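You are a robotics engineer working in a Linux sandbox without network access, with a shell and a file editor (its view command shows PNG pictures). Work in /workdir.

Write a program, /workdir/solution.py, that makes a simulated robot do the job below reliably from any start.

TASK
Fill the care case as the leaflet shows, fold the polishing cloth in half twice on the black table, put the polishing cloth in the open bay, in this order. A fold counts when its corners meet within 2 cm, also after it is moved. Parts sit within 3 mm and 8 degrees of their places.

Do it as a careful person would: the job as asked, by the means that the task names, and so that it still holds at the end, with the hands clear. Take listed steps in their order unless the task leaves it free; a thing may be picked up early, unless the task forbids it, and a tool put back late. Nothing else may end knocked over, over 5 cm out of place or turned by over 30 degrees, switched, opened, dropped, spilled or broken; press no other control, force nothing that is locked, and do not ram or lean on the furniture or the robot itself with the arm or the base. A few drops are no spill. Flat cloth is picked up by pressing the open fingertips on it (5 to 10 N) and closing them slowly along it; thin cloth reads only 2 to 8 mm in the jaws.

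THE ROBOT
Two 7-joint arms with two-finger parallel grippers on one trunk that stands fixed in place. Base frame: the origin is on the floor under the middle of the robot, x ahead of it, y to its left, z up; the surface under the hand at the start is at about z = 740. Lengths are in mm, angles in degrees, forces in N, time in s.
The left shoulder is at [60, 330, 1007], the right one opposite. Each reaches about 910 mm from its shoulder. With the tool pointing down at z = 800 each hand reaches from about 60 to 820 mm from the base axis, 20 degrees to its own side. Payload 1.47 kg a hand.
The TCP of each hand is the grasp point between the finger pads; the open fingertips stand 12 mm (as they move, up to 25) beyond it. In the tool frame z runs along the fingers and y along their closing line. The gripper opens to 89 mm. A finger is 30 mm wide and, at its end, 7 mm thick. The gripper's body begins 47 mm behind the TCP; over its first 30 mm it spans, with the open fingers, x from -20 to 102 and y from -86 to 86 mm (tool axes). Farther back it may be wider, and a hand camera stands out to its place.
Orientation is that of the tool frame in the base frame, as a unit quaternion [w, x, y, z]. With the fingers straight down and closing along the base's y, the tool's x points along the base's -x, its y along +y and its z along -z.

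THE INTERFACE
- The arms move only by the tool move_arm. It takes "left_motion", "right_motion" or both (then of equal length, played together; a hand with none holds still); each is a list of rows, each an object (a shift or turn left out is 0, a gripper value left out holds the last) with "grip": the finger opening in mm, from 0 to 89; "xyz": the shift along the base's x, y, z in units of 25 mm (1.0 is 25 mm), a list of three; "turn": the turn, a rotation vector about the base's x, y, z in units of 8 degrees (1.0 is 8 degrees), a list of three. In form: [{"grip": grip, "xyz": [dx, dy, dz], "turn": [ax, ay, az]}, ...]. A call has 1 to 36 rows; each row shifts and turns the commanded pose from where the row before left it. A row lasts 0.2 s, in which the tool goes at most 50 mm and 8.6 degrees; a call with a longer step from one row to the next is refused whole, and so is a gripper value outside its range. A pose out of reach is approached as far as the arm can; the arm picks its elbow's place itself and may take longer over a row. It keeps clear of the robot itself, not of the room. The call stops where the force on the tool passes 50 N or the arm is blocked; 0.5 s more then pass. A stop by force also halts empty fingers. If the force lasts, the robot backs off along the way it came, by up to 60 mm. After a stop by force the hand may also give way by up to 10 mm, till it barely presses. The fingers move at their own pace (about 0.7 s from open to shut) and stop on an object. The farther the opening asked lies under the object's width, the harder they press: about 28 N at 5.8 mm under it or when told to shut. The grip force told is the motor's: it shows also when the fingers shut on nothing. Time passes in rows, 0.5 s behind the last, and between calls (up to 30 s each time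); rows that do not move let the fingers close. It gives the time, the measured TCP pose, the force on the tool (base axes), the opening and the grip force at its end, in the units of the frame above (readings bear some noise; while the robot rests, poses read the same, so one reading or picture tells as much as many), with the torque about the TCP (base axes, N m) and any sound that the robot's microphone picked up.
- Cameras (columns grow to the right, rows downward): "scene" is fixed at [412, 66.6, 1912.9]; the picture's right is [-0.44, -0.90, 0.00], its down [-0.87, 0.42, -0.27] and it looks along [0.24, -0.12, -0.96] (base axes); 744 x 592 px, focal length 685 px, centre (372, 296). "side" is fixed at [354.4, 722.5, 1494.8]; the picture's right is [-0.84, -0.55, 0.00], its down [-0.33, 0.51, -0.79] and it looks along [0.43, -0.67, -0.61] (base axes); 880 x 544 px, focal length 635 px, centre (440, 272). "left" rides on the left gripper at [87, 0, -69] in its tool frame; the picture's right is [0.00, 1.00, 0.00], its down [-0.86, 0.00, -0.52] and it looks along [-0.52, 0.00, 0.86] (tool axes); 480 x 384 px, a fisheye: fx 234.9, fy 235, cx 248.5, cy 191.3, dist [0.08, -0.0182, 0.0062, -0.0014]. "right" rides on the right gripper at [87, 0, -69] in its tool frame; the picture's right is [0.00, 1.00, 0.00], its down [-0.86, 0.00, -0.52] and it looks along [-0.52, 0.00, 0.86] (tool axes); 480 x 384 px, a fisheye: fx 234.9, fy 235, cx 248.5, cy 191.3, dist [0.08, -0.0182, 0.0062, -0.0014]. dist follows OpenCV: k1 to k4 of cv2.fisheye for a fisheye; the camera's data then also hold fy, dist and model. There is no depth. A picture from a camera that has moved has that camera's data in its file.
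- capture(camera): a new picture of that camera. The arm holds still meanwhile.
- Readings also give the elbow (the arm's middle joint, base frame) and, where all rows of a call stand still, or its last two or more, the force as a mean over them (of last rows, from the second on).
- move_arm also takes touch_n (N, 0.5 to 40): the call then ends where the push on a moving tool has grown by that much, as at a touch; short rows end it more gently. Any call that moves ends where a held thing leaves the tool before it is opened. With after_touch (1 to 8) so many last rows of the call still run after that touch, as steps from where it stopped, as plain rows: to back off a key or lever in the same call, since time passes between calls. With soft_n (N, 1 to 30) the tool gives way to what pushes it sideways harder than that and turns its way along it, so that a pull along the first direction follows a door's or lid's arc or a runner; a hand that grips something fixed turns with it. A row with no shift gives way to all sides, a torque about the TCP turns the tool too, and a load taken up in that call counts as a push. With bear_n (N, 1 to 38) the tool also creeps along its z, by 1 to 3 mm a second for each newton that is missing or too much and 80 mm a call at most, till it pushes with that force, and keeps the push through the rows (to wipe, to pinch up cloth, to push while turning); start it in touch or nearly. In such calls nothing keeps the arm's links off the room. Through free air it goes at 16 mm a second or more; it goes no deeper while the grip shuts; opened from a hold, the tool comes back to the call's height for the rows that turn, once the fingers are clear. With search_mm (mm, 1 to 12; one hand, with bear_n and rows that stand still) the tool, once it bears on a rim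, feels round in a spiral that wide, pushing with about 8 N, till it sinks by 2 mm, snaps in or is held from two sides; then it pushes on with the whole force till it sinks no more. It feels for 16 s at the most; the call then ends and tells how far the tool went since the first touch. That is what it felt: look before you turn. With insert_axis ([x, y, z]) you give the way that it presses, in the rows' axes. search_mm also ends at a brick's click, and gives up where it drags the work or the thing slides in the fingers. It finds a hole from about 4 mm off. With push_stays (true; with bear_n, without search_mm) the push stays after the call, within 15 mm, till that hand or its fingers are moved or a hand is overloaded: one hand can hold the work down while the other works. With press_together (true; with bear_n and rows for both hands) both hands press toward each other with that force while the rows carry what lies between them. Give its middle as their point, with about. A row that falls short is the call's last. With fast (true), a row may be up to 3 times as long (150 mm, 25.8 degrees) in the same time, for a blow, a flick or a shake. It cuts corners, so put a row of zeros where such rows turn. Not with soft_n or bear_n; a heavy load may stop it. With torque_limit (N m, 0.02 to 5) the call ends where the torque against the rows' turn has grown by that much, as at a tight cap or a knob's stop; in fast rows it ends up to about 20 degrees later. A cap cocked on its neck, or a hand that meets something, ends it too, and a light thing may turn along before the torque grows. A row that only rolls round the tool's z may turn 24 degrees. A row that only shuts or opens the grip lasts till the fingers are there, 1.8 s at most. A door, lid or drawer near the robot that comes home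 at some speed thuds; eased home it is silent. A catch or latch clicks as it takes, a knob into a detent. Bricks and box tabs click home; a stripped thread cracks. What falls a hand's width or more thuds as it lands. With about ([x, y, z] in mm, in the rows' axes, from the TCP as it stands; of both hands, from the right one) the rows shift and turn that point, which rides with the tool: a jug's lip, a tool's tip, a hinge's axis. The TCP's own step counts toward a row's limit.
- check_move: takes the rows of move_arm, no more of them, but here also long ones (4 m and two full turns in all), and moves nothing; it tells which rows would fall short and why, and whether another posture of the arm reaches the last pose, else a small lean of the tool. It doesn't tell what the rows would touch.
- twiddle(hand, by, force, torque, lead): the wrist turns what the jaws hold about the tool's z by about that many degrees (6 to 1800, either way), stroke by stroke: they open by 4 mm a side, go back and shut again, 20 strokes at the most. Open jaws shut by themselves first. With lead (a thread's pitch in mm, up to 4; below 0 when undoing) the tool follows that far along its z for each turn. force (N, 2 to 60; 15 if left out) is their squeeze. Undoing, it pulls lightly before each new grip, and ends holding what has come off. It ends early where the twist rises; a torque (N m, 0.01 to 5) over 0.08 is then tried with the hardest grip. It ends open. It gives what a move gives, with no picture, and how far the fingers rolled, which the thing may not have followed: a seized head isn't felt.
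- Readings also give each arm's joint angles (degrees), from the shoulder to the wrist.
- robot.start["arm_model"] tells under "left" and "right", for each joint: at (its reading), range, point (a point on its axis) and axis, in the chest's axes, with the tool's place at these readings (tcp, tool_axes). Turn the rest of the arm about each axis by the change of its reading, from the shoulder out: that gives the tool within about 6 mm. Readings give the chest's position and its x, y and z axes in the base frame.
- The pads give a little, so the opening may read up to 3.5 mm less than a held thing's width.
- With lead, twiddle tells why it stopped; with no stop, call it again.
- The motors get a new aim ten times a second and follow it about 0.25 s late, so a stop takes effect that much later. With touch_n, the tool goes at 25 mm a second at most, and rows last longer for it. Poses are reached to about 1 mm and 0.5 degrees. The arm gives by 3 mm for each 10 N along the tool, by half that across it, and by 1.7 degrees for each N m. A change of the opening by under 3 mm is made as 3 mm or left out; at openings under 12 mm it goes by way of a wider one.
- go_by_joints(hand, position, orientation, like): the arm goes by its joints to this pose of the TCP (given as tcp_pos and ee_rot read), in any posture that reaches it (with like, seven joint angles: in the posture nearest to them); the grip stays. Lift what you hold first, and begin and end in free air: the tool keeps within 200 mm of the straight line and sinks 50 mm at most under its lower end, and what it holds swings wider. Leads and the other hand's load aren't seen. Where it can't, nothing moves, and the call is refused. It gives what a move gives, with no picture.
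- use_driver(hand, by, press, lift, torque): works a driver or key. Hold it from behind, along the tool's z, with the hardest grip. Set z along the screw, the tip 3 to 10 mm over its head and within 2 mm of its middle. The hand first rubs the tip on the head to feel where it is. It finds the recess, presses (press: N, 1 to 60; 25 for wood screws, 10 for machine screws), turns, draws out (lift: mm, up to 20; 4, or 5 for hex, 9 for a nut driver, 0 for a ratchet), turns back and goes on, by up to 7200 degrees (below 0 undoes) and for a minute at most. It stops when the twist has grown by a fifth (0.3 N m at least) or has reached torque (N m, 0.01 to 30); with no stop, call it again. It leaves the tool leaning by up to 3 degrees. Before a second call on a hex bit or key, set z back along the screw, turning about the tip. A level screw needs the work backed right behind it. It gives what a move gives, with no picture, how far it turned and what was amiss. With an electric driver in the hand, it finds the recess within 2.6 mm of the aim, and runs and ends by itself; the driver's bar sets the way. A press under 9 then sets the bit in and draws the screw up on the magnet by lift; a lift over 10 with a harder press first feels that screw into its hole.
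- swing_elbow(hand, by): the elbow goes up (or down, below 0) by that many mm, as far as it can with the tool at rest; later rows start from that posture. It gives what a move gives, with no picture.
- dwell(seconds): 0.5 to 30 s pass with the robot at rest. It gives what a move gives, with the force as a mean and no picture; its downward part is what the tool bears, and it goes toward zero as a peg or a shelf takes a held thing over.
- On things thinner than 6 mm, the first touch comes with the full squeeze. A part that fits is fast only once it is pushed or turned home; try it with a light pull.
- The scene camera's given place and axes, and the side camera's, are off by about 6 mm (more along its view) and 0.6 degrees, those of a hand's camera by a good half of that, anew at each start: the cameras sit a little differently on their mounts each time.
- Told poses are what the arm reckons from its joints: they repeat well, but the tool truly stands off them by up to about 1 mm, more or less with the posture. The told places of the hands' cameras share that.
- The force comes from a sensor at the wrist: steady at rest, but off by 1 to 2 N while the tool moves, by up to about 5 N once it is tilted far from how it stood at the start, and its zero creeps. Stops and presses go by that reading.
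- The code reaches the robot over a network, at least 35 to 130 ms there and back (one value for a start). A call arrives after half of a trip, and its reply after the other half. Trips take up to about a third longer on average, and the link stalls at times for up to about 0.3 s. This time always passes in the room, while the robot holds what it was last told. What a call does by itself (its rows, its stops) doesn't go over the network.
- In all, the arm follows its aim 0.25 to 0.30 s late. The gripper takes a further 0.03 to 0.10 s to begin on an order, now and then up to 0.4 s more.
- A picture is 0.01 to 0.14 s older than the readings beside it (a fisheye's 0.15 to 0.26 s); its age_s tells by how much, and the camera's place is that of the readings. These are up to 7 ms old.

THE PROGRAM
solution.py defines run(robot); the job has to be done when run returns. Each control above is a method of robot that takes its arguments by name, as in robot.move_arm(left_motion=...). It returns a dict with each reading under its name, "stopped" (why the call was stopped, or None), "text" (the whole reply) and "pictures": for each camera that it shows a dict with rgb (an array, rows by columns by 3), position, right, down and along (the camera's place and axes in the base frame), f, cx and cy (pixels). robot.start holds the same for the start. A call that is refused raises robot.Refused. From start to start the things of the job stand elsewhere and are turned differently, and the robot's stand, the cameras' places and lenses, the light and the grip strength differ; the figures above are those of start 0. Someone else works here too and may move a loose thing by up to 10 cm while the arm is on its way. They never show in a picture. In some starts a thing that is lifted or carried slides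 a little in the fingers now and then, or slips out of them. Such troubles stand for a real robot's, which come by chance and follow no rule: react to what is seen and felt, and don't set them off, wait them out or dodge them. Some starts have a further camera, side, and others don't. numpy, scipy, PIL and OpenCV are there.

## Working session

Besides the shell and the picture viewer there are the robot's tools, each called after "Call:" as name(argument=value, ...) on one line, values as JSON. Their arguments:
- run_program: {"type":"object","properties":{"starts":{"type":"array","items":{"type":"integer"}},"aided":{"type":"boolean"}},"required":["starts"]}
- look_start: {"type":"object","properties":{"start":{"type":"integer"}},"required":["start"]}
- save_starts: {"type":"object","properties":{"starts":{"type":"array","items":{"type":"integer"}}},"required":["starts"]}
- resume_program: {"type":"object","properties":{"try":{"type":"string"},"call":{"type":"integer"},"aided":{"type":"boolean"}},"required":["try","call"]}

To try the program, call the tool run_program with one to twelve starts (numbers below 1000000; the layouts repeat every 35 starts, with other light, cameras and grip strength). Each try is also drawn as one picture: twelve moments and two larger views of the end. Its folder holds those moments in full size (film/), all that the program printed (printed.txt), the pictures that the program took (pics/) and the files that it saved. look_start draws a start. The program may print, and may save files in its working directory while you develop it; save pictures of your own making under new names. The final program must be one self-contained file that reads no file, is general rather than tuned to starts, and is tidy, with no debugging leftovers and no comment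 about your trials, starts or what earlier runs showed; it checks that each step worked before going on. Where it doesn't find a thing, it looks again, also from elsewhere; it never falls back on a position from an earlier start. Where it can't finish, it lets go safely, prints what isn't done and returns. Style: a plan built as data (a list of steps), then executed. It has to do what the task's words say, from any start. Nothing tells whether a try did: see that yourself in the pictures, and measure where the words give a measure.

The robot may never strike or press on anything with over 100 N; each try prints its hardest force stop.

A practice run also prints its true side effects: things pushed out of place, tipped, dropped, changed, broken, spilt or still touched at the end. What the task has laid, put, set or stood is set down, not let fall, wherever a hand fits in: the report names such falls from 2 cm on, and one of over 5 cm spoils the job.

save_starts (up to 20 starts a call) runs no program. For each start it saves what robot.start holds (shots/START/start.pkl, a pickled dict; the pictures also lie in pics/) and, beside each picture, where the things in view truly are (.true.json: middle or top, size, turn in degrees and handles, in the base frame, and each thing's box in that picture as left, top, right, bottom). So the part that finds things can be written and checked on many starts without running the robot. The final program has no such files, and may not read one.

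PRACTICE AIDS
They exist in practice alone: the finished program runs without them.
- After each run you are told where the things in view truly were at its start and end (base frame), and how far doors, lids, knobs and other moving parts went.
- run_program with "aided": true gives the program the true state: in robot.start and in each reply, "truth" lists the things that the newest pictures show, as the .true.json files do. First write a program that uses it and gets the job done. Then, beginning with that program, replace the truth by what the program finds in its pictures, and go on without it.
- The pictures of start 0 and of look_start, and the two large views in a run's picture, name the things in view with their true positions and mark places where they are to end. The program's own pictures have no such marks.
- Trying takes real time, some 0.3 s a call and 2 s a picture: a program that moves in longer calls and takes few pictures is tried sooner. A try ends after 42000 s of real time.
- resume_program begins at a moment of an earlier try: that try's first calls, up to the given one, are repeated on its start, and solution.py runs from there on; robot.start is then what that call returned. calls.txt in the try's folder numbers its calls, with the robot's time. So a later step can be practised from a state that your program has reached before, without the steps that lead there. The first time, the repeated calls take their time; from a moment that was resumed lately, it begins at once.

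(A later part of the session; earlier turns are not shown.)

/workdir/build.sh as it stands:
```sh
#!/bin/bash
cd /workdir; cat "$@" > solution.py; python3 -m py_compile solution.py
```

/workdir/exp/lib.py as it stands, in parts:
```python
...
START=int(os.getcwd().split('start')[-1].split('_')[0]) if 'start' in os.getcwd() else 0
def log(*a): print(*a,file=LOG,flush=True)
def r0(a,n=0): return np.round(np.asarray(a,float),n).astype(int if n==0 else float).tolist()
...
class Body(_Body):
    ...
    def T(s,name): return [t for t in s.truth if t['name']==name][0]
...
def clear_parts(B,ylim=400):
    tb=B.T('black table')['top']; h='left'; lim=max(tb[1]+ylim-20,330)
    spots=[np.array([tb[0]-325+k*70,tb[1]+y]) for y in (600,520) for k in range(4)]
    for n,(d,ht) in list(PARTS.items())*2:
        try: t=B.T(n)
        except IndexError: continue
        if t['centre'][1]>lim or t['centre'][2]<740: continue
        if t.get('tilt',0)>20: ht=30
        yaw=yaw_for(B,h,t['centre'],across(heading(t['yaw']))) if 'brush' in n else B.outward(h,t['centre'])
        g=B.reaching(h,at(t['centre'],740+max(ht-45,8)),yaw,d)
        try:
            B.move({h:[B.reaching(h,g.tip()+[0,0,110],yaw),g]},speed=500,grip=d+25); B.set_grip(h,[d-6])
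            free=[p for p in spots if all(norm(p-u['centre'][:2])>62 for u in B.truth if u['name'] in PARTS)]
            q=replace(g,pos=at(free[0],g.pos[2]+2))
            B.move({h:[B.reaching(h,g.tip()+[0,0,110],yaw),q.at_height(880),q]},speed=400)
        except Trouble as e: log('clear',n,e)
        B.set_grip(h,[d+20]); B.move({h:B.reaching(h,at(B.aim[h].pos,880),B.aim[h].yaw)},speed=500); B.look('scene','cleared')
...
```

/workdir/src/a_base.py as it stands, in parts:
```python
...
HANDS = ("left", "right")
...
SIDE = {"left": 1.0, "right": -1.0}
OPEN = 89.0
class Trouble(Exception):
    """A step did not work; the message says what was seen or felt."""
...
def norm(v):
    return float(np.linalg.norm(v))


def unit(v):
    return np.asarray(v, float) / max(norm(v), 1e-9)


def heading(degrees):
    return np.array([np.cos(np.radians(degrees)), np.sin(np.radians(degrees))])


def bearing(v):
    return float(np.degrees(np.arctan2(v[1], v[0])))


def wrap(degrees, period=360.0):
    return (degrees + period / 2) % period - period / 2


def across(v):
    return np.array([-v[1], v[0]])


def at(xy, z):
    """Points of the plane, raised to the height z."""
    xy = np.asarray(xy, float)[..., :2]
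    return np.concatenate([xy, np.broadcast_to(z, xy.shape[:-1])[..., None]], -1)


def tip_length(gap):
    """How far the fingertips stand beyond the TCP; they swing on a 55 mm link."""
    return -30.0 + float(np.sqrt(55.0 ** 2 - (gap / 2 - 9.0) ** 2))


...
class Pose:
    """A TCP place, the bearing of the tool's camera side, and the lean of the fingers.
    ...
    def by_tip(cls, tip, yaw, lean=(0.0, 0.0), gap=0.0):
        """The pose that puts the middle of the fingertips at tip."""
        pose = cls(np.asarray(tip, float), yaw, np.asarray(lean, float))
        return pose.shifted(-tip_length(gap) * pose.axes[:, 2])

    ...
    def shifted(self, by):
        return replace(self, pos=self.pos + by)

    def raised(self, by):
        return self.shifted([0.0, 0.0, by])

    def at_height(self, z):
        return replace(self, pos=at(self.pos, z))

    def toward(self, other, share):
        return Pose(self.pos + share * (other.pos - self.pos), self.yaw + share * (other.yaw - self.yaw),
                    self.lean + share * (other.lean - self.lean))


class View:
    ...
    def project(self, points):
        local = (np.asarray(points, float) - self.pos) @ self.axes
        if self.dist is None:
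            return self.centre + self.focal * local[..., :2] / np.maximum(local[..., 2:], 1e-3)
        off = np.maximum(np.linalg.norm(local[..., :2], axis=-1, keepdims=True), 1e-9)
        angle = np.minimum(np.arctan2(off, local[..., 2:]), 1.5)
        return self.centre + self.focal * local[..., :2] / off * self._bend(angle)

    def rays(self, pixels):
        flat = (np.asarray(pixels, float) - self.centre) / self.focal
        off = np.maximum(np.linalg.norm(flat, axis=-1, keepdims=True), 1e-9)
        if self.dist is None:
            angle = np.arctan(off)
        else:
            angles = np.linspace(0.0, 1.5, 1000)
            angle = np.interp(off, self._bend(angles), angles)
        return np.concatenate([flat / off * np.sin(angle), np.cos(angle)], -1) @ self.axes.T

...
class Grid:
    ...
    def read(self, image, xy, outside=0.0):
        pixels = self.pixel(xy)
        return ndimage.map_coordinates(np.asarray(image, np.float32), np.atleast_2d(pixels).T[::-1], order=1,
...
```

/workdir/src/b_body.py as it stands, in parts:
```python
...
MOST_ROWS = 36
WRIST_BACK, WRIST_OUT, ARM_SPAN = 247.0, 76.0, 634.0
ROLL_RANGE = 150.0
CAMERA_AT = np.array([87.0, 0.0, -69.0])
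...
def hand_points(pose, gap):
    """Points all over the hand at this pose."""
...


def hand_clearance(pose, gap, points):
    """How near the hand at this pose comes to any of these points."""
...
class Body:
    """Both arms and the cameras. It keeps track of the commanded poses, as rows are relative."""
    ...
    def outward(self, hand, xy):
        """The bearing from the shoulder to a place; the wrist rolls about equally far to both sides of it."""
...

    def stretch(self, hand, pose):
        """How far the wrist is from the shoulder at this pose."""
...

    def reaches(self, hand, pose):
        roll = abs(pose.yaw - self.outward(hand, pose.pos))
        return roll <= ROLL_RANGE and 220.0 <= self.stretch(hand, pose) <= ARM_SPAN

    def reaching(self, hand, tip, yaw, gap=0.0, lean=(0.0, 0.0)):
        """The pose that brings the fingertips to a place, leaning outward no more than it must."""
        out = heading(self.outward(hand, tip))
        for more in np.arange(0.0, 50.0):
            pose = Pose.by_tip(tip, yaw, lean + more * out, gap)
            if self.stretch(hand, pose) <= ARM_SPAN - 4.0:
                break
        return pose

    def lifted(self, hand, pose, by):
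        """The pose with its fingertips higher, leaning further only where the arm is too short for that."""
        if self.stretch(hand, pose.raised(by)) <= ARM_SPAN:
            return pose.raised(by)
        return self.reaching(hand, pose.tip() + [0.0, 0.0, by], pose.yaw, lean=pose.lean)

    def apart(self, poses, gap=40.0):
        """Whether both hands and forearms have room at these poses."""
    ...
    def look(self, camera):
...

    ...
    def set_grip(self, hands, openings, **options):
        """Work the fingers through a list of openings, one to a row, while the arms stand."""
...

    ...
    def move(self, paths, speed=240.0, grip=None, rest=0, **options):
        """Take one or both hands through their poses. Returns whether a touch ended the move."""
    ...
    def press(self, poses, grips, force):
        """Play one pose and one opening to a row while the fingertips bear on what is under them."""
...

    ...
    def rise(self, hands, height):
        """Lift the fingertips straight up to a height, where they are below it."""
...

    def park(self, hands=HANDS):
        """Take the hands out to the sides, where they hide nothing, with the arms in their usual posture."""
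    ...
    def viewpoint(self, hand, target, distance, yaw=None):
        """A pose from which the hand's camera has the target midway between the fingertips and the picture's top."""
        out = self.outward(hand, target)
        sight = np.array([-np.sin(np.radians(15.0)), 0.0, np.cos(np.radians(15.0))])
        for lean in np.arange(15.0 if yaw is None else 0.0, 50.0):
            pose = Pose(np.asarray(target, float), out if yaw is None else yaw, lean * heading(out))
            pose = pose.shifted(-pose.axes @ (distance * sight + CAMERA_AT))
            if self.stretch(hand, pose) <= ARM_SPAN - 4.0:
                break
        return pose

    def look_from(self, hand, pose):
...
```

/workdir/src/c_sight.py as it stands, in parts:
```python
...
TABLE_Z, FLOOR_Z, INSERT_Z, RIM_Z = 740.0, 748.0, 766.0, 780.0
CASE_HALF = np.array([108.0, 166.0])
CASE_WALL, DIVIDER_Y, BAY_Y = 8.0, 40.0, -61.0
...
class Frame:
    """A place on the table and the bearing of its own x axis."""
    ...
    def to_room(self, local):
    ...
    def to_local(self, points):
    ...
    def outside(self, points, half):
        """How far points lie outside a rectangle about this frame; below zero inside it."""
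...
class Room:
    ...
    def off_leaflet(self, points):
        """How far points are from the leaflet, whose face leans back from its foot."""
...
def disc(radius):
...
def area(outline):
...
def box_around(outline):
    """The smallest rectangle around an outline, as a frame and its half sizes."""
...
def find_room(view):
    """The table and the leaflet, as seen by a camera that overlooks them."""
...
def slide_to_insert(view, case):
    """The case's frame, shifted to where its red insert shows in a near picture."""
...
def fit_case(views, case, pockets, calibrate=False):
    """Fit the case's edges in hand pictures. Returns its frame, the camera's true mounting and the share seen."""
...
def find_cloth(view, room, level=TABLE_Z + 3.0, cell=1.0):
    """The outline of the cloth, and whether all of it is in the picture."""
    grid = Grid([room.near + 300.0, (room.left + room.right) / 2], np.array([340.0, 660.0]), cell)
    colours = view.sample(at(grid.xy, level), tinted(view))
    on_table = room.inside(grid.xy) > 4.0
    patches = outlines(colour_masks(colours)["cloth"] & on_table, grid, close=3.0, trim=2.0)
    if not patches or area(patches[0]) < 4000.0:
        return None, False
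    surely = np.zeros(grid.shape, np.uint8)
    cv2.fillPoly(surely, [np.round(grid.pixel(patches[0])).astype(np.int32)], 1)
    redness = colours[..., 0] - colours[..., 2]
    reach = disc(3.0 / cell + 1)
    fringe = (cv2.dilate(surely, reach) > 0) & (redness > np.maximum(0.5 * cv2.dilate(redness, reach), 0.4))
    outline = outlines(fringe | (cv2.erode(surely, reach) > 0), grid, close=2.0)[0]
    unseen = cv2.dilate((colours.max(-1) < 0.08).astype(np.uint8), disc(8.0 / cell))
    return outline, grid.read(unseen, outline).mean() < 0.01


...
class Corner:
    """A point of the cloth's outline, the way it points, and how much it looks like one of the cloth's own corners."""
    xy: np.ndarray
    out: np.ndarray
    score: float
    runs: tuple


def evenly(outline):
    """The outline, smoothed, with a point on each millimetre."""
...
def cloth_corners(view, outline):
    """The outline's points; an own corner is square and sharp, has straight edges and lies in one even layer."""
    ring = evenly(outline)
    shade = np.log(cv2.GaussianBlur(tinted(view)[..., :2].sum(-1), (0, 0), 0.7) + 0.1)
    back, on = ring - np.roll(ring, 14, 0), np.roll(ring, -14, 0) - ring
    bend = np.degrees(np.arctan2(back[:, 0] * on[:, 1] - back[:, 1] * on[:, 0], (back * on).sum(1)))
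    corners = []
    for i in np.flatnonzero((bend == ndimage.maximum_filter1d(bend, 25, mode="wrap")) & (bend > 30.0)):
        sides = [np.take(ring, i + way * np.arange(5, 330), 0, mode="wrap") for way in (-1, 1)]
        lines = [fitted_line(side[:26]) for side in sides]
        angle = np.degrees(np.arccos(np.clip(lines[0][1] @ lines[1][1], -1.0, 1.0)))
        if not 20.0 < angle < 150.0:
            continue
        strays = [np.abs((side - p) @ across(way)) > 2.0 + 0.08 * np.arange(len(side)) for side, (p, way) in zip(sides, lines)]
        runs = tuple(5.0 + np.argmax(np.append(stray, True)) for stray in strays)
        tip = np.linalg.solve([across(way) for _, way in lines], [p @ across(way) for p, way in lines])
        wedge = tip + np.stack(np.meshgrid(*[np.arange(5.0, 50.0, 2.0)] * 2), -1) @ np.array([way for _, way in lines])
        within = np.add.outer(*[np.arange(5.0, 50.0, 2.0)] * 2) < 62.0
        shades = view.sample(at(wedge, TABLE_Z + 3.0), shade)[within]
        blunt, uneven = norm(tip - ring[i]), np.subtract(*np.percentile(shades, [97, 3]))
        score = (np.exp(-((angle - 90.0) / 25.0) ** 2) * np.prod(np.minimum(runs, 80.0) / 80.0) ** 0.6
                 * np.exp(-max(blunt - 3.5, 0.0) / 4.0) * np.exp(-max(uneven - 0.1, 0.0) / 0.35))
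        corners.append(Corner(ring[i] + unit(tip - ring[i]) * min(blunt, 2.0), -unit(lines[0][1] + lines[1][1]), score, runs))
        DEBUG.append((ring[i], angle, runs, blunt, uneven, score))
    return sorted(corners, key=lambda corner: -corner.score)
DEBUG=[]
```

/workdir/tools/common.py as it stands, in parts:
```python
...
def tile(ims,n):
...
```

View /workdir/view/a.png

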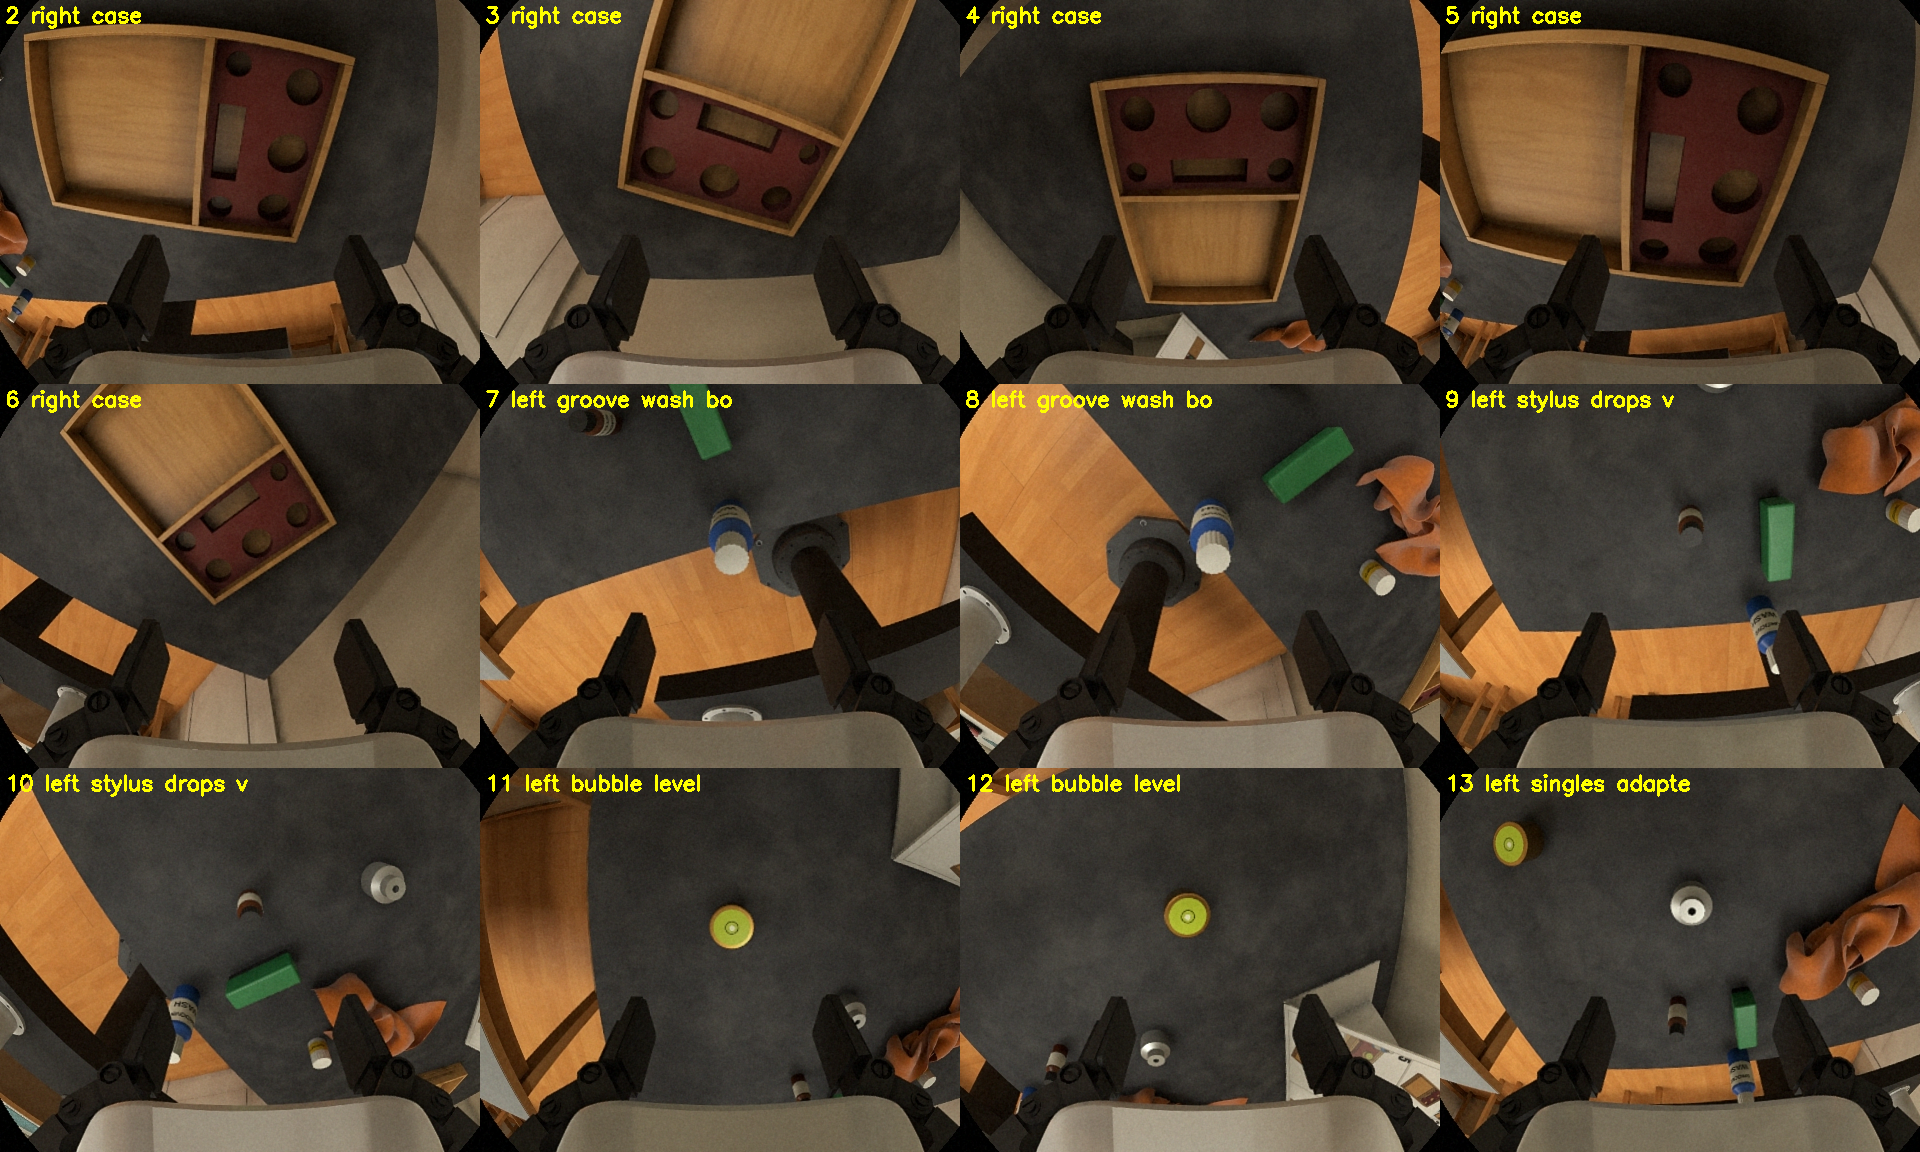

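```bash
cd /workdir && grep -h "^HANG" runs/014_*/log.txt | cut -c1-70 | head -12
python3 - <<'E'
import re
p='/workdir/src/c_sight.py'; s=open(p).read()
s=s.replace("        DEBUG.append((ring[i], angle, runs, blunt, uneven, score))\n","").replace("\nDEBUG=[]","")
s=s.replace('''    unseen = cv2.dilate((colours.max(-1) < 0.08).astype(np.uint8), disc(8.0 / cell))
    return outline, grid.read(unseen, outline).mean() < 0.01
''','''    return outline, bool(view.shows(at(outline, level)).all())
''')
s=s.replace('''        score = (np.exp(-((angle - 90.0) / 25.0) ** 2) * np.prod''','''        score = (max(np.exp(-((angle - 90.0) / 25.0) ** 2), 0.35 * (angle < 90.0)) * np.prod''')
s=s.replace("min(blunt, 2.0), -unit(lines[0][1] + lines[1][1]), score, runs))","min(blunt, 2.0), -unit(lines[0][1] + lines[1][1]), score, i))")
s=s.replace('''    score: float
    runs: tuple''','''    score: float
    along: int''')
s=s.replace('''    return sorted(corners, key=lambda corner: -corner.score)''','''    return sorted((c for c in corners if view.shows(at(c.xy, TABLE_Z))), key=lambda corner: -corner.score)''')
open(p,'w').write(s)
p='/workdir/src/a_base.py'; s=open(p).read()
s=s.replace('''    def rays(self, pixels):''','''    def shows(self, points):
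        """Whether points lie in the picture; in a hand's picture, above the fingers."""
        rows, columns = self.rgb.shape[:2]
        pixels = self.project(points)
        return ((pixels > 4.0) & (pixels < [columns - 5.0, rows - 5.0 if self.dist is None else 0.61 * rows])).all(-1)

    def rays(self, pixels):''')
open(p,'w').write(s)
p='/workdir/src/b_body.py'; s=open(p).read()
s=s.replace('''    def reaches(self, hand, pose):
        roll = abs(pose.yaw - self.outward(hand, pose.pos))
        return roll <= ROLL_RANGE and 220.0 <= self.stretch(hand, pose) <= ARM_SPAN

    def reaching(self, hand, tip, yaw, gap=0.0, lean=(0.0, 0.0)):
        """The pose that brings the fingertips to a place, leaning outward no more than it must."""
        out = heading(self.outward(hand, tip))
        for more in np.arange(0.0, 50.0):
            pose = Pose.by_tip(tip, yaw, lean + more * out, gap)
            if self.stretch(hand, pose) <= ARM_SPAN - 4.0:
                break
        return pose

    def lifted(self, hand, pose, by):
        """The pose with its fingertips higher, leaning further only where the arm is too short for that."""
        if self.stretch(hand, pose.raised(by)) <= ARM_SPAN:
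            return pose.raised(by)
''','''    def spans(self, hand, pose, spare=0.0):
        return ARM_FOLDED + spare <= self.stretch(hand, pose) <= ARM_SPAN - spare

    def reaches(self, hand, pose):
        return abs(pose.yaw - self.outward(hand, pose.pos)) <= ROLL_RANGE and self.spans(hand, pose)

    def _least_lean(self, hand, pose_at):
        poses = (pose_at(lean) for lean in sorted(range(-30, 50), key=abs))
        return next((pose for pose in poses if self.spans(hand, pose, 4.0)), None) or pose_at(40.0)

    def reaching(self, hand, tip, yaw, gap=0.0, lean=(0.0, 0.0)):
        """The pose that brings the fingertips to a place, leaning outward or inward no more than it must."""
        out = heading(self.outward(hand, tip))
        return self._least_lean(hand, lambda more: Pose.by_tip(tip, yaw, lean + more * out, gap))

    def lifted(self, hand, pose, by):
        """The pose with its fingertips higher, leaning further only where the arm is too short for that."""
        if self.spans(hand, pose.raised(by)):
            return pose.raised(by)
''')
s=s.replace("WRIST_BACK, WRIST_OUT, ARM_SPAN = 247.0, 76.0, 634.0","WRIST_BACK, WRIST_OUT = 247.0, 76.0\nARM_FOLDED, ARM_SPAN = 220.0, 634.0")
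s=s.replace('''        for lean in np.arange(15.0 if yaw is None else 0.0, 50.0):
            pose = Pose(np.asarray(target, float), out if yaw is None else yaw, lean * heading(out))
            pose = pose.shifted(-pose.axes @ (distance * sight + CAMERA_AT))
            if self.stretch(hand, pose) <= ARM_SPAN - 4.0:
                break
        return pose
''','''        yaw, plumb = (out, 15.0) if yaw is None else (yaw, 0.0)

        def pose_at(lean):
            pose = Pose(np.asarray(target, float), yaw, (plumb + lean) * heading(out))
            return pose.shifted(-pose.axes @ (distance * sight + CAMERA_AT))

        return self._least_lean(hand, pose_at)
''')
open(p,'w').write(s)
E
cat > src/d_bench.py <<'E'


# ---------------------------------------------------------------- the work place

POCKETS = [(np.array([x, y]), np.array([r, r]), True) for x, y, r in
           [[-70, 130, 17.6], [0, 130, 21.6], [70, 130, 19.6], [-79.8, 66.2, 11.6], [78, 66.2, 14.5]]] + [
    (np.array([0, 66.2]), np.array([40.6, 13.6]), False)]
INSERT_MIDDLE = np.array([0.0, 100.0, INSERT_Z])
CLEAR_Z = 865.0


def rim_points(case):
    """Points on the case's walls and on the divider."""
    lengthwise = [(x, y) for x in (-104.0, 104.0) for y in np.linspace(-162.0, 162.0, 55)]
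    crosswise = [(x, y) for y in (-162.0, DIVIDER_Y, 162.0) for x in np.linspace(-104.0, 104.0, 36)]
    return case.to_room(np.concatenate([at(lengthwise + crosswise, z) for z in (RIM_Z - 2.0, RIM_Z - 18.0)]))


class Bench:
    """The robot at the table: what it knows of the room, and ways for the hands that keep clear of it."""

    def __init__(self, robot):
        self.body = Body(robot)
        self.room = None
        self.things = {}

    def overlook(self):
        self.body.park()
        return self.body.look("scene")

    def find_case(self):
        """Find the case, and with it how the right hand's camera truly sits on its mount."""
        body = self.body
        view = self.overlook()
        room = find_room(view)
        room.case = rough = find_case(view, room)
        if rough is None:
            raise Trouble("the case is not in view")
        body.mount["right"] = np.zeros(6)
        target = rough.to_room(INSERT_MIDDLE)
        views = [body.look_from("right", body.viewpoint("right", target, 270.0))]
        near = slide_to_insert(views[0], rough)
        target = near.to_room(INSERT_MIDDLE)
        for turn, distance in ((100.0, 240.0), (0.0, 215.0), (-100.0, 240.0)):
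            views.append(body.look_from("right", body.viewpoint("right", target, distance,
                                                                body.outward("right", target) + turn)))
        case, mount, seen = fit_case(views, near, POCKETS, calibrate=True)
        if seen < 0.45:
            raise Trouble("the case's edges do not fit its pictures")
        shift = case.xy - rough.xy
        room.near += shift[0]
        room.leaflet = room.leaflet and Frame(room.leaflet.xy + shift, room.leaflet.yaw)
        room.case, body.mount["right"], self.room = case, mount, room
        self.things["case"] = rim_points(case)

    def clearance(self, pose, gap, but=()):
        """How near a hand at this pose comes to the leaflet or to any thing on the table."""
        points = np.concatenate([p for name, p in self.things.items() if name not in but])
        return min(hand_clearance(pose, gap, points), self.room.off_leaflet(hand_points(pose, gap)).min() - 15.0)

    def stances(self, hand, tip, yaws, gap, most_lean=30):
        """The poses that set both fingertips down about a place, the least awkward first.

        The hand leans only about its closing line, so that both fingers stay equally low.
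        """
        out = self.body.outward(hand, tip)
        choices = sorted((rank * 4.0 + abs(lean) + abs(wrap(yaw - out)) / 40.0, out + wrap(yaw - out), lean)
                         for rank, yaw in yaws for lean in range(-most_lean, most_lean + 1, 3))
        for _, yaw, lean in choices:
            pose = Pose.by_tip(tip, yaw, lean * heading(yaw), gap).raised(15.0 * np.sin(np.radians(abs(lean))))
            if (self.body.reaches(hand, pose) and self.body.spans(hand, pose.raised(25.0))
                    and self.clearance(pose, gap) > 6.0):
                yield pose

    def approach(self, poses, gap, height=CLEAR_Z):
        """Bring the hands over these poses at a safe height, then straight down to just above them."""
        body = self.body
        body.rise(poses, height)
        body.move({h: [body.lifted(h, p, height - p.tip()[2]), p.raised(25.0)] for h, p in poses.items()}, grip=gap)
        body.move({h: p.raised(4.0) for h, p in poses.items()}, speed=80.0)
E
cat > src/f_cloth.py <<'E'


# ---------------------------------------------------------------- the cloth

CLOTH = np.array([294.5, 315.0])
CLOTH_Z = TABLE_Z + 1.0
CORNER_GAP, CORNER_INSET = 36.0, 36.0
CORNER_YAWS = [(0, 0.0), (1, 180.0), (1, 20.0), (1, -20.0), (4, 90.0), (4, -90.0)]
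HANG_Z = 1050.0
OVER_EDGE = False
BACK_UP = False


class Sheet:
    """The cloth's outline in one picture, and its four outermost points from the near left one clockwise."""

    def __init__(self, view, outline):
        self.view, self.outline = view, outline
        box = box_around(outline)[0]
        self.frame = Frame(box.xy, wrap(box.yaw, 90.0))
        self.tips = outline[np.argmax(self.frame.to_local(outline) @ [[-1, 1, 1, -1], [1, 1, -1, -1]], 0)]
        self.sides = np.linalg.norm(self.tips - np.roll(self.tips, -1, 0), axis=1)
        self.cover = area(outline) / CLOTH.prod()
        moments = cv2.moments(outline.astype(np.float32))
        self.centre = np.array([moments["m10"], moments["m01"]]) / moments["m00"]

    def misfit(self, sizes):
        """How far the sides and diagonals are from those of the best fitting one of these rectangles."""
        diagonals = np.linalg.norm(self.tips[:2] - self.tips[2:], axis=1)
        return min(max(np.abs(self.sides - np.tile(size, 2)).max(), 0.7 * np.abs(diagonals - norm(size)).max())
                   for size in sizes)


class Cloth:
    """Spreads, folds and stows the cloth."""

    def __init__(self, bench):
        self.bench, self.body = bench, bench.body
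        self.sheet = None
        self.expected = None
        self.held_at = []
        self.smoothings = []

    @property
    def middle(self):
        """The middle of the free patch of table, beside the case, on which the cloth is worked."""
        room = self.bench.room
        return np.array([max(room.near, 260.0) + 180.0, max(self.bench.things["case"][:, 1].max() + 235.0, 20.0)])

    # -- looking

    def survey(self, distance=470.0, level=TABLE_Z + 3.0):
        """Look at the whole cloth with the right hand's camera."""
        body, room = self.body, self.bench.room
        for attempt in range(4):
            if self.expected is None:
                outline, _ = find_cloth(self.bench.overlook(), room, cell=2.0)
                self.expected = self.middle if outline is None else box_around(outline)[0].xy
            body.park(["left"])
            view = body.look_from("right", body.viewpoint("right", at(self.expected, level), distance + 40.0 * attempt))
            outline, whole = find_cloth(view, room, level)
            self.expected = None if outline is None else box_around(outline)[0].xy
            if whole:
                self.sheet = Sheet(view, outline)
                return self.sheet
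        raise Trouble("the cloth is not wholly in view")

    def lies_flat(self):
        return self.survey().misfit([CLOTH, CLOTH[::-1]]) < 9.0

    def lies_halved(self):
        return self.survey(420.0, TABLE_Z + 5.0).misfit([CLOTH / [2, 1] - 3.0, CLOTH[::-1] / [2, 1] - 3.0]) < 12.0

    def lies_lengthwise(self):
        return self.survey(420.0, TABLE_Z + 5.0).misfit([CLOTH / [1, 2] - 3.0, CLOTH[::-1] / [1, 2] - 3.0]) < 13.0

    def lies_quartered(self):
        return self.survey(300.0, TABLE_Z + 8.0).misfit([CLOTH / 2 - 3.0, CLOTH[::-1] / 2 - 3.0]) < 15.0

    def lies_in_bay(self):
        sheet = self.survey(300.0, FLOOR_Z + 8.0)
        bay = Frame(self.bench.room.case.to_room([0.0, BAY_Y]), self.bench.room.case.yaw)
        return bay.outside(sheet.outline, CASE_HALF[0] - CASE_WALL).max() < 4.0

    # -- handling

    def rub(self, gaps, force, ends=None, hands=None):
        """Bear on the cloth while the opening goes from one gap to the other and the hands go to their ends."""
        aim = self.body.aim
        ends = ends or {h: aim[h] for h in hands}
        count = max(abs(gaps[1] - gaps[0]) / 7.7, *(max(norm(p.pos[:2] - aim[h].pos[:2]) / 10.0,
                                                        abs(p.yaw - aim[h].yaw) / 5.0) for h, p in ends.items()))
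        shares = np.append(np.linspace(0.0, 1.0, int(np.clip(np.ceil(count), 2, 28)) + 1), [1.0, 1.0])
        grips = gaps[0] + shares * (gaps[1] - gaps[0])
        self.body.press({h: [aim[h].toward(end.at_height(aim[h].pos[2]), share).raised(tip_length(grip))
                             for share, grip in zip(shares, grips)] for h, end in ends.items()}, grips, force)

    def pinch(self, poses, gap, force):
        """Press the open fingertips on the cloth, close them along it and lift a little."""
        body = self.body
        self.bench.approach(poses, gap, self.travel_height(poses))
        self.rub((gap, 0.0), force, hands=poses)
        body.move({h: Pose.by_tip(p.tip(gap), p.yaw, p.lean).raised(20.0) for h, p in poses.items()}, speed=60.0, rest=2)
        if not all(self.holds(h) for h in poses):
            raise Trouble("the fingers closed without the cloth")

    def travel_height(self, poses):
        from_afar = any(norm(self.body.aim[h].pos[:2] - p.pos[:2]) > 100.0 for h, p in poses.items())
        return CLEAR_Z if from_afar else TABLE_Z + 60.0

    def holds(self, hand):
        return 0.7 < self.body.gap(hand) < 25.0

    def carry(self, ways, speed, **options):
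        """Take the fingertips along ways, each a list of places with the hand's bearing there."""
        return self.body.move({h: [self.body.reaching(h, tip, yaw) for tip, yaw in way] for h, way in ways.items()},
                              speed=speed, **options)

    def carry_both(self, stations, y, yaws, speed, **options):
        """Take both hands side by side through stations, each an x, a height and a spacing."""
        return self.carry({h: [([x, y + SIDE[h] * spacing / 2, z], yaws[h]) for x, z, spacing in stations]
                           for h in HANDS}, speed, **options)

    def let_go(self):
        """Lay down what is held of the cloth on the free patch, and lift the hands off it."""
        body = self.body
        holding = [h for h in HANDS if self.holds(h)]
        tips = {h: body.aim[h].tip() for h in holding}
        if any(tip[2] > TABLE_Z + 45.0 for tip in tips.values()):
            shift = self.middle + [60.0, 0.0] - np.mean(list(tips.values()), 0)[:2]
            self.carry({h: [(at(tip[:2] + shift, z), body.aim[h].yaw) for z in (max(tip[2], 950.0), TABLE_Z + 20.0)]
                        for h, tip in tips.items()}, 160.0)
        if holding:
            body.set_grip(holding, [45.0])
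        body.rise(HANDS, CLEAR_Z)
        self.expected, self.smoothings = None, []

    # -- spreading it

    def open_out(self):
        """One round toward a flat cloth: smooth it if little is amiss, else hang it by two corners and lay it anew."""
        if self.smoothings and self.sheet.cover > 0.86:
            self.smooth(self.smoothings.pop())
            return
        self.smoothings = []
        first, second = self.choose_corners()
        twist = {"left": self.take_corner("left", first)}
        if second is None or second.xy[1] > first.xy[1] - 190.0:
            twist["left"] = self.draw_aside(twist["left"], first)
        second = self.find_second(second)
        if second is None:
            twist["left"] = self.trail(twist["left"])
            second = self.find_second(None)
        if second is None:
            self.set_down(["left"])
            return
        twist["right"] = self.take_corner("right", second)
        self.hang_and_lay(twist)

    def corner_stances(self, hand, corner):
        return self.bench.stances(hand, at(corner.xy - CORNER_INSET * corner.out, CLOTH_Z),
                                  [(rank, bearing(corner.out) + turn) for rank, turn in CORNER_YAWS], CORNER_GAP)

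    def worth(self, corner):
        """A corner that was just held is often bunched, so others go first."""
        return (corner.score + 0.02) * (0.3 if any(norm(corner.xy - xy) < 75.0 for xy in self.held_at) else 1.0)

    def choose_corners(self):
        """The corner for the left hand, and the one that is likely to share a hem with it, if any."""
        sheet = self.sheet
        corners = cloth_corners(sheet.view, sheet.outline)[:6]
        around = len(evenly(sheet.outline))
        choices = []
        for first in corners:
            if next(self.corner_stances("left", first), None) is None:
                continue
            choices.append((0.12 * self.worth(first), first, None))
            for second in corners:
                leads = first.xy[1] + 150.0 * first.score > second.xy[1] + 150.0 * second.score
                if leads and second.score > 0.12 and 60.0 < norm(first.xy - second.xy) < CLOTH.max() + 15.0:
                    neighbours = abs(wrap(first.along - second.along, around)) < CLOTH.max() + 30.0
                    choices.append((self.worth(first) * self.worth(second) * (1.0 if neighbours else 0.4), first, second))
        if not choices:
            raise Trouble("no corner of the cloth is within reach")
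        return max(choices, key=lambda choice: choice[0])[1:]

    def take_corner(self, hand, corner):
        """Pinch a corner. Returns the angle from the hand's bearing to the way the corner points."""
        body = self.body
        for pose in self.corner_stances(hand, corner):
            twist = wrap(bearing(corner.out) - pose.yaw)
            to_side = wrap(SIDE[hand] * 90.0 - bearing(corner.out))
            if (abs(pose.yaw + to_side - body.outward(hand, self.middle + [0.0, SIDE[hand] * 130.0])) < ROLL_RANGE
                    and (hand == "left" or body.apart({"left": body.aim["left"], "right": pose}))):
                self.pinch({hand: pose}, CORNER_GAP, 7.0)
                return twist
        self.held_at.append(corner.xy)
        raise Trouble("no hand fits at the cloth's corner")

    def pointing(self, hand, twist, way, xy):
        """The hand's bearing at which the held corner points this way, as far as the wrist rolls."""
        yaw = self.body.aim[hand].yaw
        side = yaw + wrap(SIDE[hand] * 90.0 - yaw - twist)
        out = self.body.outward(hand, xy)
        return float(np.clip(side + way - SIDE[hand] * 90.0, out - ROLL_RANGE, out + ROLL_RANGE))

    def draw_aside(self, twist, corner):
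        """Draw the left hand's corner out to the left, which pulls its neighbours out of the heap."""
        here = self.body.aim["left"]
        end = np.array([self.middle[0] + 50.0, max(corner.xy[1] + 30.0, self.sheet.centre[1] + 150.0)])
        self.carry({"left": [(here.tip() + [0.0, 0.0, 30.0], here.yaw),
                             (at(end, TABLE_Z + 80.0), self.pointing("left", twist, 65.0, end))]}, 200.0)
        self.expected = end - [40.0, 150.0]
        return twist

    def trail(self, twist):
        """Let the cloth hang free from the left hand's corner, then lay it out in a train behind it."""
        x, y = self.middle
        yaw = self.pointing("left", twist, 90.0, [x, y])
        here = self.body.aim["left"]
        self.body.park(["right"])
        self.carry({"left": [(here.tip() + [0.0, 0.0, 150.0], here.yaw), ([x, y - 60.0, 1160.0], yaw),
                             ([x, y - 120.0, 1150.0], yaw), ([x, y - 40.0, 1060.0], yaw),
                             ([x, y + 190.0, 810.0], yaw), ([x, y + 290.0, TABLE_Z + 25.0], yaw)]}, 220.0)
        self.expected = np.array([x, y + 50.0])
        return twist

    def find_second(self, foreseen):
        """With one corner in the left hand, look for a neighbouring one that the right hand can take."""
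        body = self.body
        held = body.aim["left"].tip()
        target = np.array([self.expected[0], min(self.expected[1], held[1] - 190.0)])
        view = body.look_from("right", body.viewpoint("right", at(target, TABLE_Z), 380.0))
        outline, _ = find_cloth(view, self.bench.room)
        if outline is None or not self.holds("left"):
            raise Trouble("the cloth left the fingers")
        self.sheet = Sheet(view, outline)
        corners = [c for c in cloth_corners(view, outline)
                   if c.score > 0.12 and 130.0 < norm(at(c.xy, TABLE_Z) - held) < CLOTH.max() - 10.0
                   and any(body.apart({"left": body.aim["left"], "right": p}) for p in self.corner_stances("right", c))]
        return max(corners, default=None,
                   key=lambda c: self.worth(c) * (2.0 if foreseen and norm(c.xy - foreseen.xy) < 40.0 else 1.0))

    def hang_and_lay(self, twist):
        """Hang the cloth taut from both hands, then lay it by drawing it along the table, its face still up."""
        body = self.body
        x, y = self.middle
        tips = {h: body.aim[h].tip() for h in HANDS}
        line = tips["left"][:2] - tips["right"][:2]
        way = 1.0 if across(line) @ (self.sheet.centre - tips["right"][:2]) > 0.0 else -1.0
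        spacing = float(np.clip(norm(line) - 10.0, 150.0, 240.0))
        yaws = {h: body.aim[h].yaw for h in HANDS}
        self.carry({h: [(tips[h] + [0.0, 0.0, 70.0], yaws[h]),
                        ([x - 90.0 * way, y + SIDE[h] * spacing / 2, HANG_Z + 10.0], yaws[h])] for h in HANDS}, 240.0)
        taut = self.carry_both([(x - 90.0 * way, HANG_Z + 10.0, CLOTH.max() + 70.0)], y, yaws, 25.0, touch_n=2.0)
        if not (taut and all(self.holds(h) for h in HANDS)):
            raise Trouble("a corner left the fingers")
        spacing = norm(body.aim["left"].tip() - body.aim["right"].tip()) - 4.0
        wanted = {h: self.pointing(h, twist[h], SIDE[h] * (90.0 - 45.0 * way), [x, y + SIDE[h] * 130.0]) for h in HANDS}
        for hand in HANDS:
            turned = {h: replace(body.aim[h], yaw=wanted[h] if h == hand else yaws[h]) for h in HANDS}
            yaws[hand] = wanted[hand] if body.apart(turned, 10.0) else yaws[hand]
        slope = ([(-205.0, HANG_Z), (-185.0, 980.0), (35.0, 800.0)] if way > 0 else
                 [(-180.0, HANG_Z), (-120.0, 1000.0), (50.0, 800.0)])
        if BACK_UP:
            self.carry_both([(x + way * s, z, spacing) for s, z in slope + [(120.0, 778.0)]]
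                            + [(x + way * 95.0, 746.0, spacing - 30.0), (x + way * 115.0, 746.0, spacing)], y, yaws, 200.0)
        else:
            self.carry_both([(x + way * s, z, spacing) for s, z in slope + [(105.0, 765.0), (120.0, 748.0)]], y, yaws, 200.0)
        self.set_down(HANDS)
        self.smoothings = [way, way]

    def set_down(self, hands):
        """Spread the pinched ridge again under light pressure, and leave it."""
        body = self.body
        self.held_at = [body.aim[h].tip()[:2] for h in hands]
        body.move({h: body.aim[h].raised(TABLE_Z + 7.0 - body.aim[h].tip()[2]) for h in hands}, speed=80.0)
        self.rub((0.0, CORNER_GAP + 4.0), 4.0, hands=hands)
        body.rise(hands, TABLE_Z + 80.0)
        self.expected = self.middle

    def smooth(self, way):
        """Press on the two corners that were laid last and draw them outward, which takes the slack out."""
        tips = self.sheet.tips
        ends, backs = (tips[[1, 2]], tips[[0, 3]]) if way > 0 else (tips[[0, 3]], tips[[1, 2]])
        poses, pulled = {}, {}
        for hand, tip, other, back in zip(HANDS, ends, ends[::-1], backs):
            spot = at(tip + 20.0 * unit(self.sheet.centre - tip), CLOTH_Z)
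            poses[hand] = self.body.reaching(hand, spot, SIDE[hand] * 60.0)
            pulled[hand] = poses[hand].shifted(at(30.0 * unit(unit(tip - back) + 0.35 * unit(tip - other)), 0.0))
        if min(self.bench.clearance(p, 0.0) for p in pulled.values()) < 3.0:
            self.smoothings = []
            return
        self.bench.approach(poses, 0.0)
        self.rub((0.0, 0.0), 3.0, pulled)
        self.body.rise(HANDS, TABLE_Z + 60.0)

    # -- folding it

    def fold(self):
        """Pinch the cloth's cross line at both ends, lift it so that the halves hang together, and lay it away."""
        body = self.body
        tips, depth = self.sheet.tips, self.sheet.sides[[0, 2]].mean()
        depth = CLOTH[np.argmin(np.abs(CLOTH - depth - 2.0))]
        line = tips[:2].mean(0) - tips[2:].mean(0)
        spacing, gap = max(norm(line) - 32.0, 124.0), 0.247 * depth
        options = [self.bench.stances(h, at(tips.mean(0) + SIDE[h] * unit(line) * spacing / 2, CLOTH_Z),
                                      [(0, bearing(line)), (0, bearing(-line))], gap) for h in HANDS]
        pairs = sorted(itertools.product(*(itertools.islice(o, 8) for o in options)),
                       key=lambda pair: sum(norm(p.lean) for p in pair))
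        poses = next((dict(zip(HANDS, p)) for p in pairs if body.apart(dict(zip(HANDS, p)), gap)), None)
        if poses is None:
            raise Trouble("the hands do not fit at the cloth's cross line")
        self.pinch(poses, gap, 10.0)
        x, y = self.middle
        leg, end = depth / 2 - 30.0, x + 70.0
        yaws = {h: poses[h].yaw + 90.0 - bearing(line) for h in HANDS}
        edge = self.bench.room.near - 40.0
        over_edge = OVER_EDGE and all(body.spans(h, Pose.by_tip([edge, y + SIDE[h] * spacing / 2, 780.0], 0.0)) for h in HANDS)
        if over_edge:
            slope = [(edge, leg + 25.0), (edge, 45.0), (edge + 60.0, 24.0), (end - 40.0, 15.0), (end, 12.0)]
        else:
            slope = [(end + s, z) for s, z in ((-215.0, leg + 25.0), (-200.0, leg + 2.0), (-155.0, leg - 12.0),
                                               (-110.0, leg - 42.0), (-60.0, leg - 85.0), (-15.0, 14.0), (0.0, 12.0))]
        body.move({h: body.lifted(h, body.aim[h], leg + 5.0) for h in HANDS}, speed=120.0)
        self.carry_both([(slope[0][0], TABLE_Z + slope[0][1], spacing)], y, yaws, 120.0, rest=2)
        self.carry_both([(s, TABLE_Z + z, spacing) for s, z in slope[1:]], y, yaws, 120.0)
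        body.set_grip(HANDS, [26.0])
        self.carry_both([(end + s, TABLE_Z + z, spacing) for s, z in ((18.0, 22.0), (48.0, 24.0), (55.0, 80.0))], y, yaws, 120.0)
        self.expected = np.array([end - 40.0, y])

    def turn(self):
        """Press on the middle of the halved cloth and turn it on the table, its folded edge to the left."""
        sheet = self.sheet
        lengthwise = sheet.sides[0] > sheet.sides[1]
        turn = 90.0 * (not lengthwise) - sheet.frame.yaw
        start = next(self.bench.stances("right", at(sheet.tips.mean(0), CLOTH_Z), [(0, 90.0 - turn)], OPEN), None)
        end = next(self.bench.stances("right", at(self.middle + [10.0, 0.0], CLOTH_Z), [(0, 90.0)], OPEN), None)
        if start is None or end is None:
            raise Trouble("the halved cloth is out of reach")
        self.bench.approach({"right": start}, OPEN)
        self.rub((OPEN, OPEN), 4.0, {"right": end})
        self.body.rise(["right"], TABLE_Z + 60.0)
        self.expected = self.middle

    def stow(self):
        """Pinch the folded cloth near its fold, draw it over the case's wall into the bay and spread it there."""
        body, case, tips = self.body, self.bench.room.case, self.sheet.tips
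        forward = unit(tips[[1, 2]].mean(0) - tips[[0, 3]].mean(0))
        gap, from_fold, aside = 88.0, 54.0, 15.0
        spot = tips[[1, 2]].mean(0) - from_fold * forward - aside * across(forward)
        last = self.sheet.sides[[0, 2]].mean() / 2 - from_fold + 6.0
        options = []
        for side in (90.0, -90.0):
            take = next(self.bench.stances("right", at(spot, CLOTH_Z), [(0, bearing(forward) + side)], gap), None)
            for turn in (0.0, 90.0, 180.0) if take else ():
                way = heading(case.yaw + turn)
                centre = case.to_room([0.0, BAY_Y]) - aside * across(way)
                leave = next(self.bench.stances("right", at(centre + last * way, FLOOR_Z + 1.0),
                                                [(0, bearing(way) + side)], gap), None)
                if leave:
                    options.append((norm(leave.lean) + norm(take.lean) + abs(leave.yaw - take.yaw) / 60.0, take, leave, way))
        if not options:
            raise Trouble("the hand does not fit into the bay")
        _, take, leave, way = min(options, key=lambda option: option[0])
        self.pinch({"right": take}, gap, 12.0)
        ridge = leave.tip(gap)[:2] - way * (gap / 2 - 3.0)
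        slope = [(-150.0, 925.0), (-135.0, RIM_Z + 22.0), (-55.0, RIM_Z + 14.0), (-18.0, FLOOR_Z + 24.0)]
        self.carry({"right": [(at(take.tip(gap), 925.0), take.yaw), (at(ridge + slope[0][0] * way, 925.0), leave.yaw)]}, 160.0)
        down = Pose.by_tip(at(ridge, leave.tip(gap)[2] + 11.0), leave.yaw, leave.lean)
        body.move({"right": [body.reaching("right", at(ridge + s * way, z), leave.yaw) for s, z in slope[1:]] + [down]},
                  speed=100.0)
        if not self.holds("right"):
            raise Trouble("the cloth left the fingers")
        self.rub((0.0, gap), 6.0, {"right": leave})
        body.rise(["right"], CLEAR_Z)
        self.expected = case.to_room([0.0, BAY_Y])
E
cat > exp/e9.py <<'E'
def spread_(B):
    c=B.corners(); return r0([norm(c[i]-c[j]) for i,j in ((0,1),(1,2),(2,3),(3,0),(0,2),(1,3))])
def which(B,k):
    if k is None: return None
    d=np.linalg.norm(B.corners()[:,:2]-k.xy,axis=1); return f"c{d.argmin()}/{d.min():.0f}/s{k.score:.2f}"
def wrapm(cls,name,after):
    f=getattr(cls,name)
    def g(s,*a,**k):
        r=f(s,*a,**k); after(s,r,*a); return r
    g.__name__=name; setattr(cls,name,g)
wrapm(Cloth,'choose_corners',lambda s,r:log('CHOSE',which(s.body,r[0]),which(s.body,r[1])))
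wrapm(Cloth,'find_second',lambda s,r,*a:log('SECOND',which(s.body,r)))
wrapm(Cloth,'pinch',lambda s,r,p,*a:log('PINCH',[(s.body.gap(h),round(p[h].yaw),round(norm(p[h].lean))) for h in p]))
wrapm(Cloth,'hang_and_lay',lambda s,r,t:log('LAY',s.smoothings[0],r0(norm(s.held_at[0]-s.held_at[1])),r0(list(t.values()))))
wrapm(Cloth,'smooth',lambda s,r,t:log('SMOOTH'))
wrapm(Cloth,'survey',lambda s,r,*a:log('SEEN',r0(r.sides),round(r.cover,2),'true',spread_(s.body),s.body.T('polishing cloth')['lies_open']))
STARTS=[1,4,5,7,6,8,12,29,13,16,17,0]
def attempt(C,f):
    try: f(); return True
    except Trouble as e: log('TROUBLE',e); C.let_go(); return False
def experiment(B):
    global CORNER_YAWS,OVER_EDGE,BACK_UP
    k=STARTS.index(START)
    if k%2: CORNER_YAWS=[(0,90.),(0,-90.),(1,70.),(1,-70.),(1,110.),(1,-110.),(4,0.),(4,180.)]; BACK_UP=True
    OVER_EDGE=(k//2+k)%2==0
    log('VAR along' if k%2 else 'VAR across','edge' if OVER_EDGE else 'shallow')
    W=Bench.__new__(Bench); W.body=B; W.things={}
    W.find_case(); c=B.T('care case'); log('CASE',r0(W.room.case.xy-c['centre'][:2],1),r0(wrap(W.room.case.yaw-c['yaw']),1),'near',r0(W.room.near-B.T('black table')['top'][0]+355),r0(B.mount['right'],2))
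    B.park(); B.look('scene'); B.verbose=False; clear_parts(B,380); B.verbose=True
    C=Cloth(W)
    for i in range(9):
        if C.lies_flat(): break
        attempt(C,C.open_out)
    else: log('NOT FLAT'); return
    log('FLAT after',i)
    if not attempt(C,C.fold): return
    log('HALVED',C.lies_halved()); attempt(C,C.turn); log('TURNED',C.lies_lengthwise())
    if not attempt(C,C.fold): return
    log('QUARTERED',C.lies_quartered())
    attempt(C,C.stow); log('INBAY',C.lies_in_bay()); B.park(); B.look('side','end')
E
sed -i 's/speed=500/speed=240/g; s/speed=400/speed=240/g' exp/lib.py
./build.sh src/a_base.py src/b_body.py src/c_sight.py src/d_bench.py src/f_cloth.py exp/lib.py exp/e9.py && python3 -m pyflakes solution.py 2>&1 | head
```

```text
HANG [2.9, 2.4] [126, 125, 126, 121] [284, 25, 291, 9, 298, 277]
HANG [3.6, 4.0] [134, 121, 119, 114] [28, 14, 30, 20, 35, 25]
HANG [2.3, 2.3] [129, 127, 128, 126] [294, 9, 297, 7, 298, 293]
HANG [4.3, 4.0] [115, 116, 116, 113] [28, 5, 39, 9, 33, 34]
HANG [3.4, 2.3] [130, 124, 119, 127] [292, 23, 294, 14, 308, 278]
HANG [5.3, 5.3] [120, 117, 117, 99] [20, 9, 34, 22, 27, 29]
HANG [3.6, 2.8] [127, 125, 126, 125] [291, 15, 294, 4, 298, 287]
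HANG [3.6, 3.9] [130, 118, 117, 113] [36, 14, 39, 19, 50, 25]
HANG [4.4, 2.4] [125, 120, -21, 129] [119, 145, 259, 60, 210, 179]
HANG [2.0, 6.5] [47, 85, 84, 90] [49, 113, 88, 54, 95, 60]
HANG [2.8, 2.4] [128, 124, 126, 126] [290, 22, 296, 4, 299, 287]
HANG [4.1, 5.6] [120, 121, 120, 117] [26, 10, 34, 14, 32, 25]
python3.13: No module named pyflakes
```

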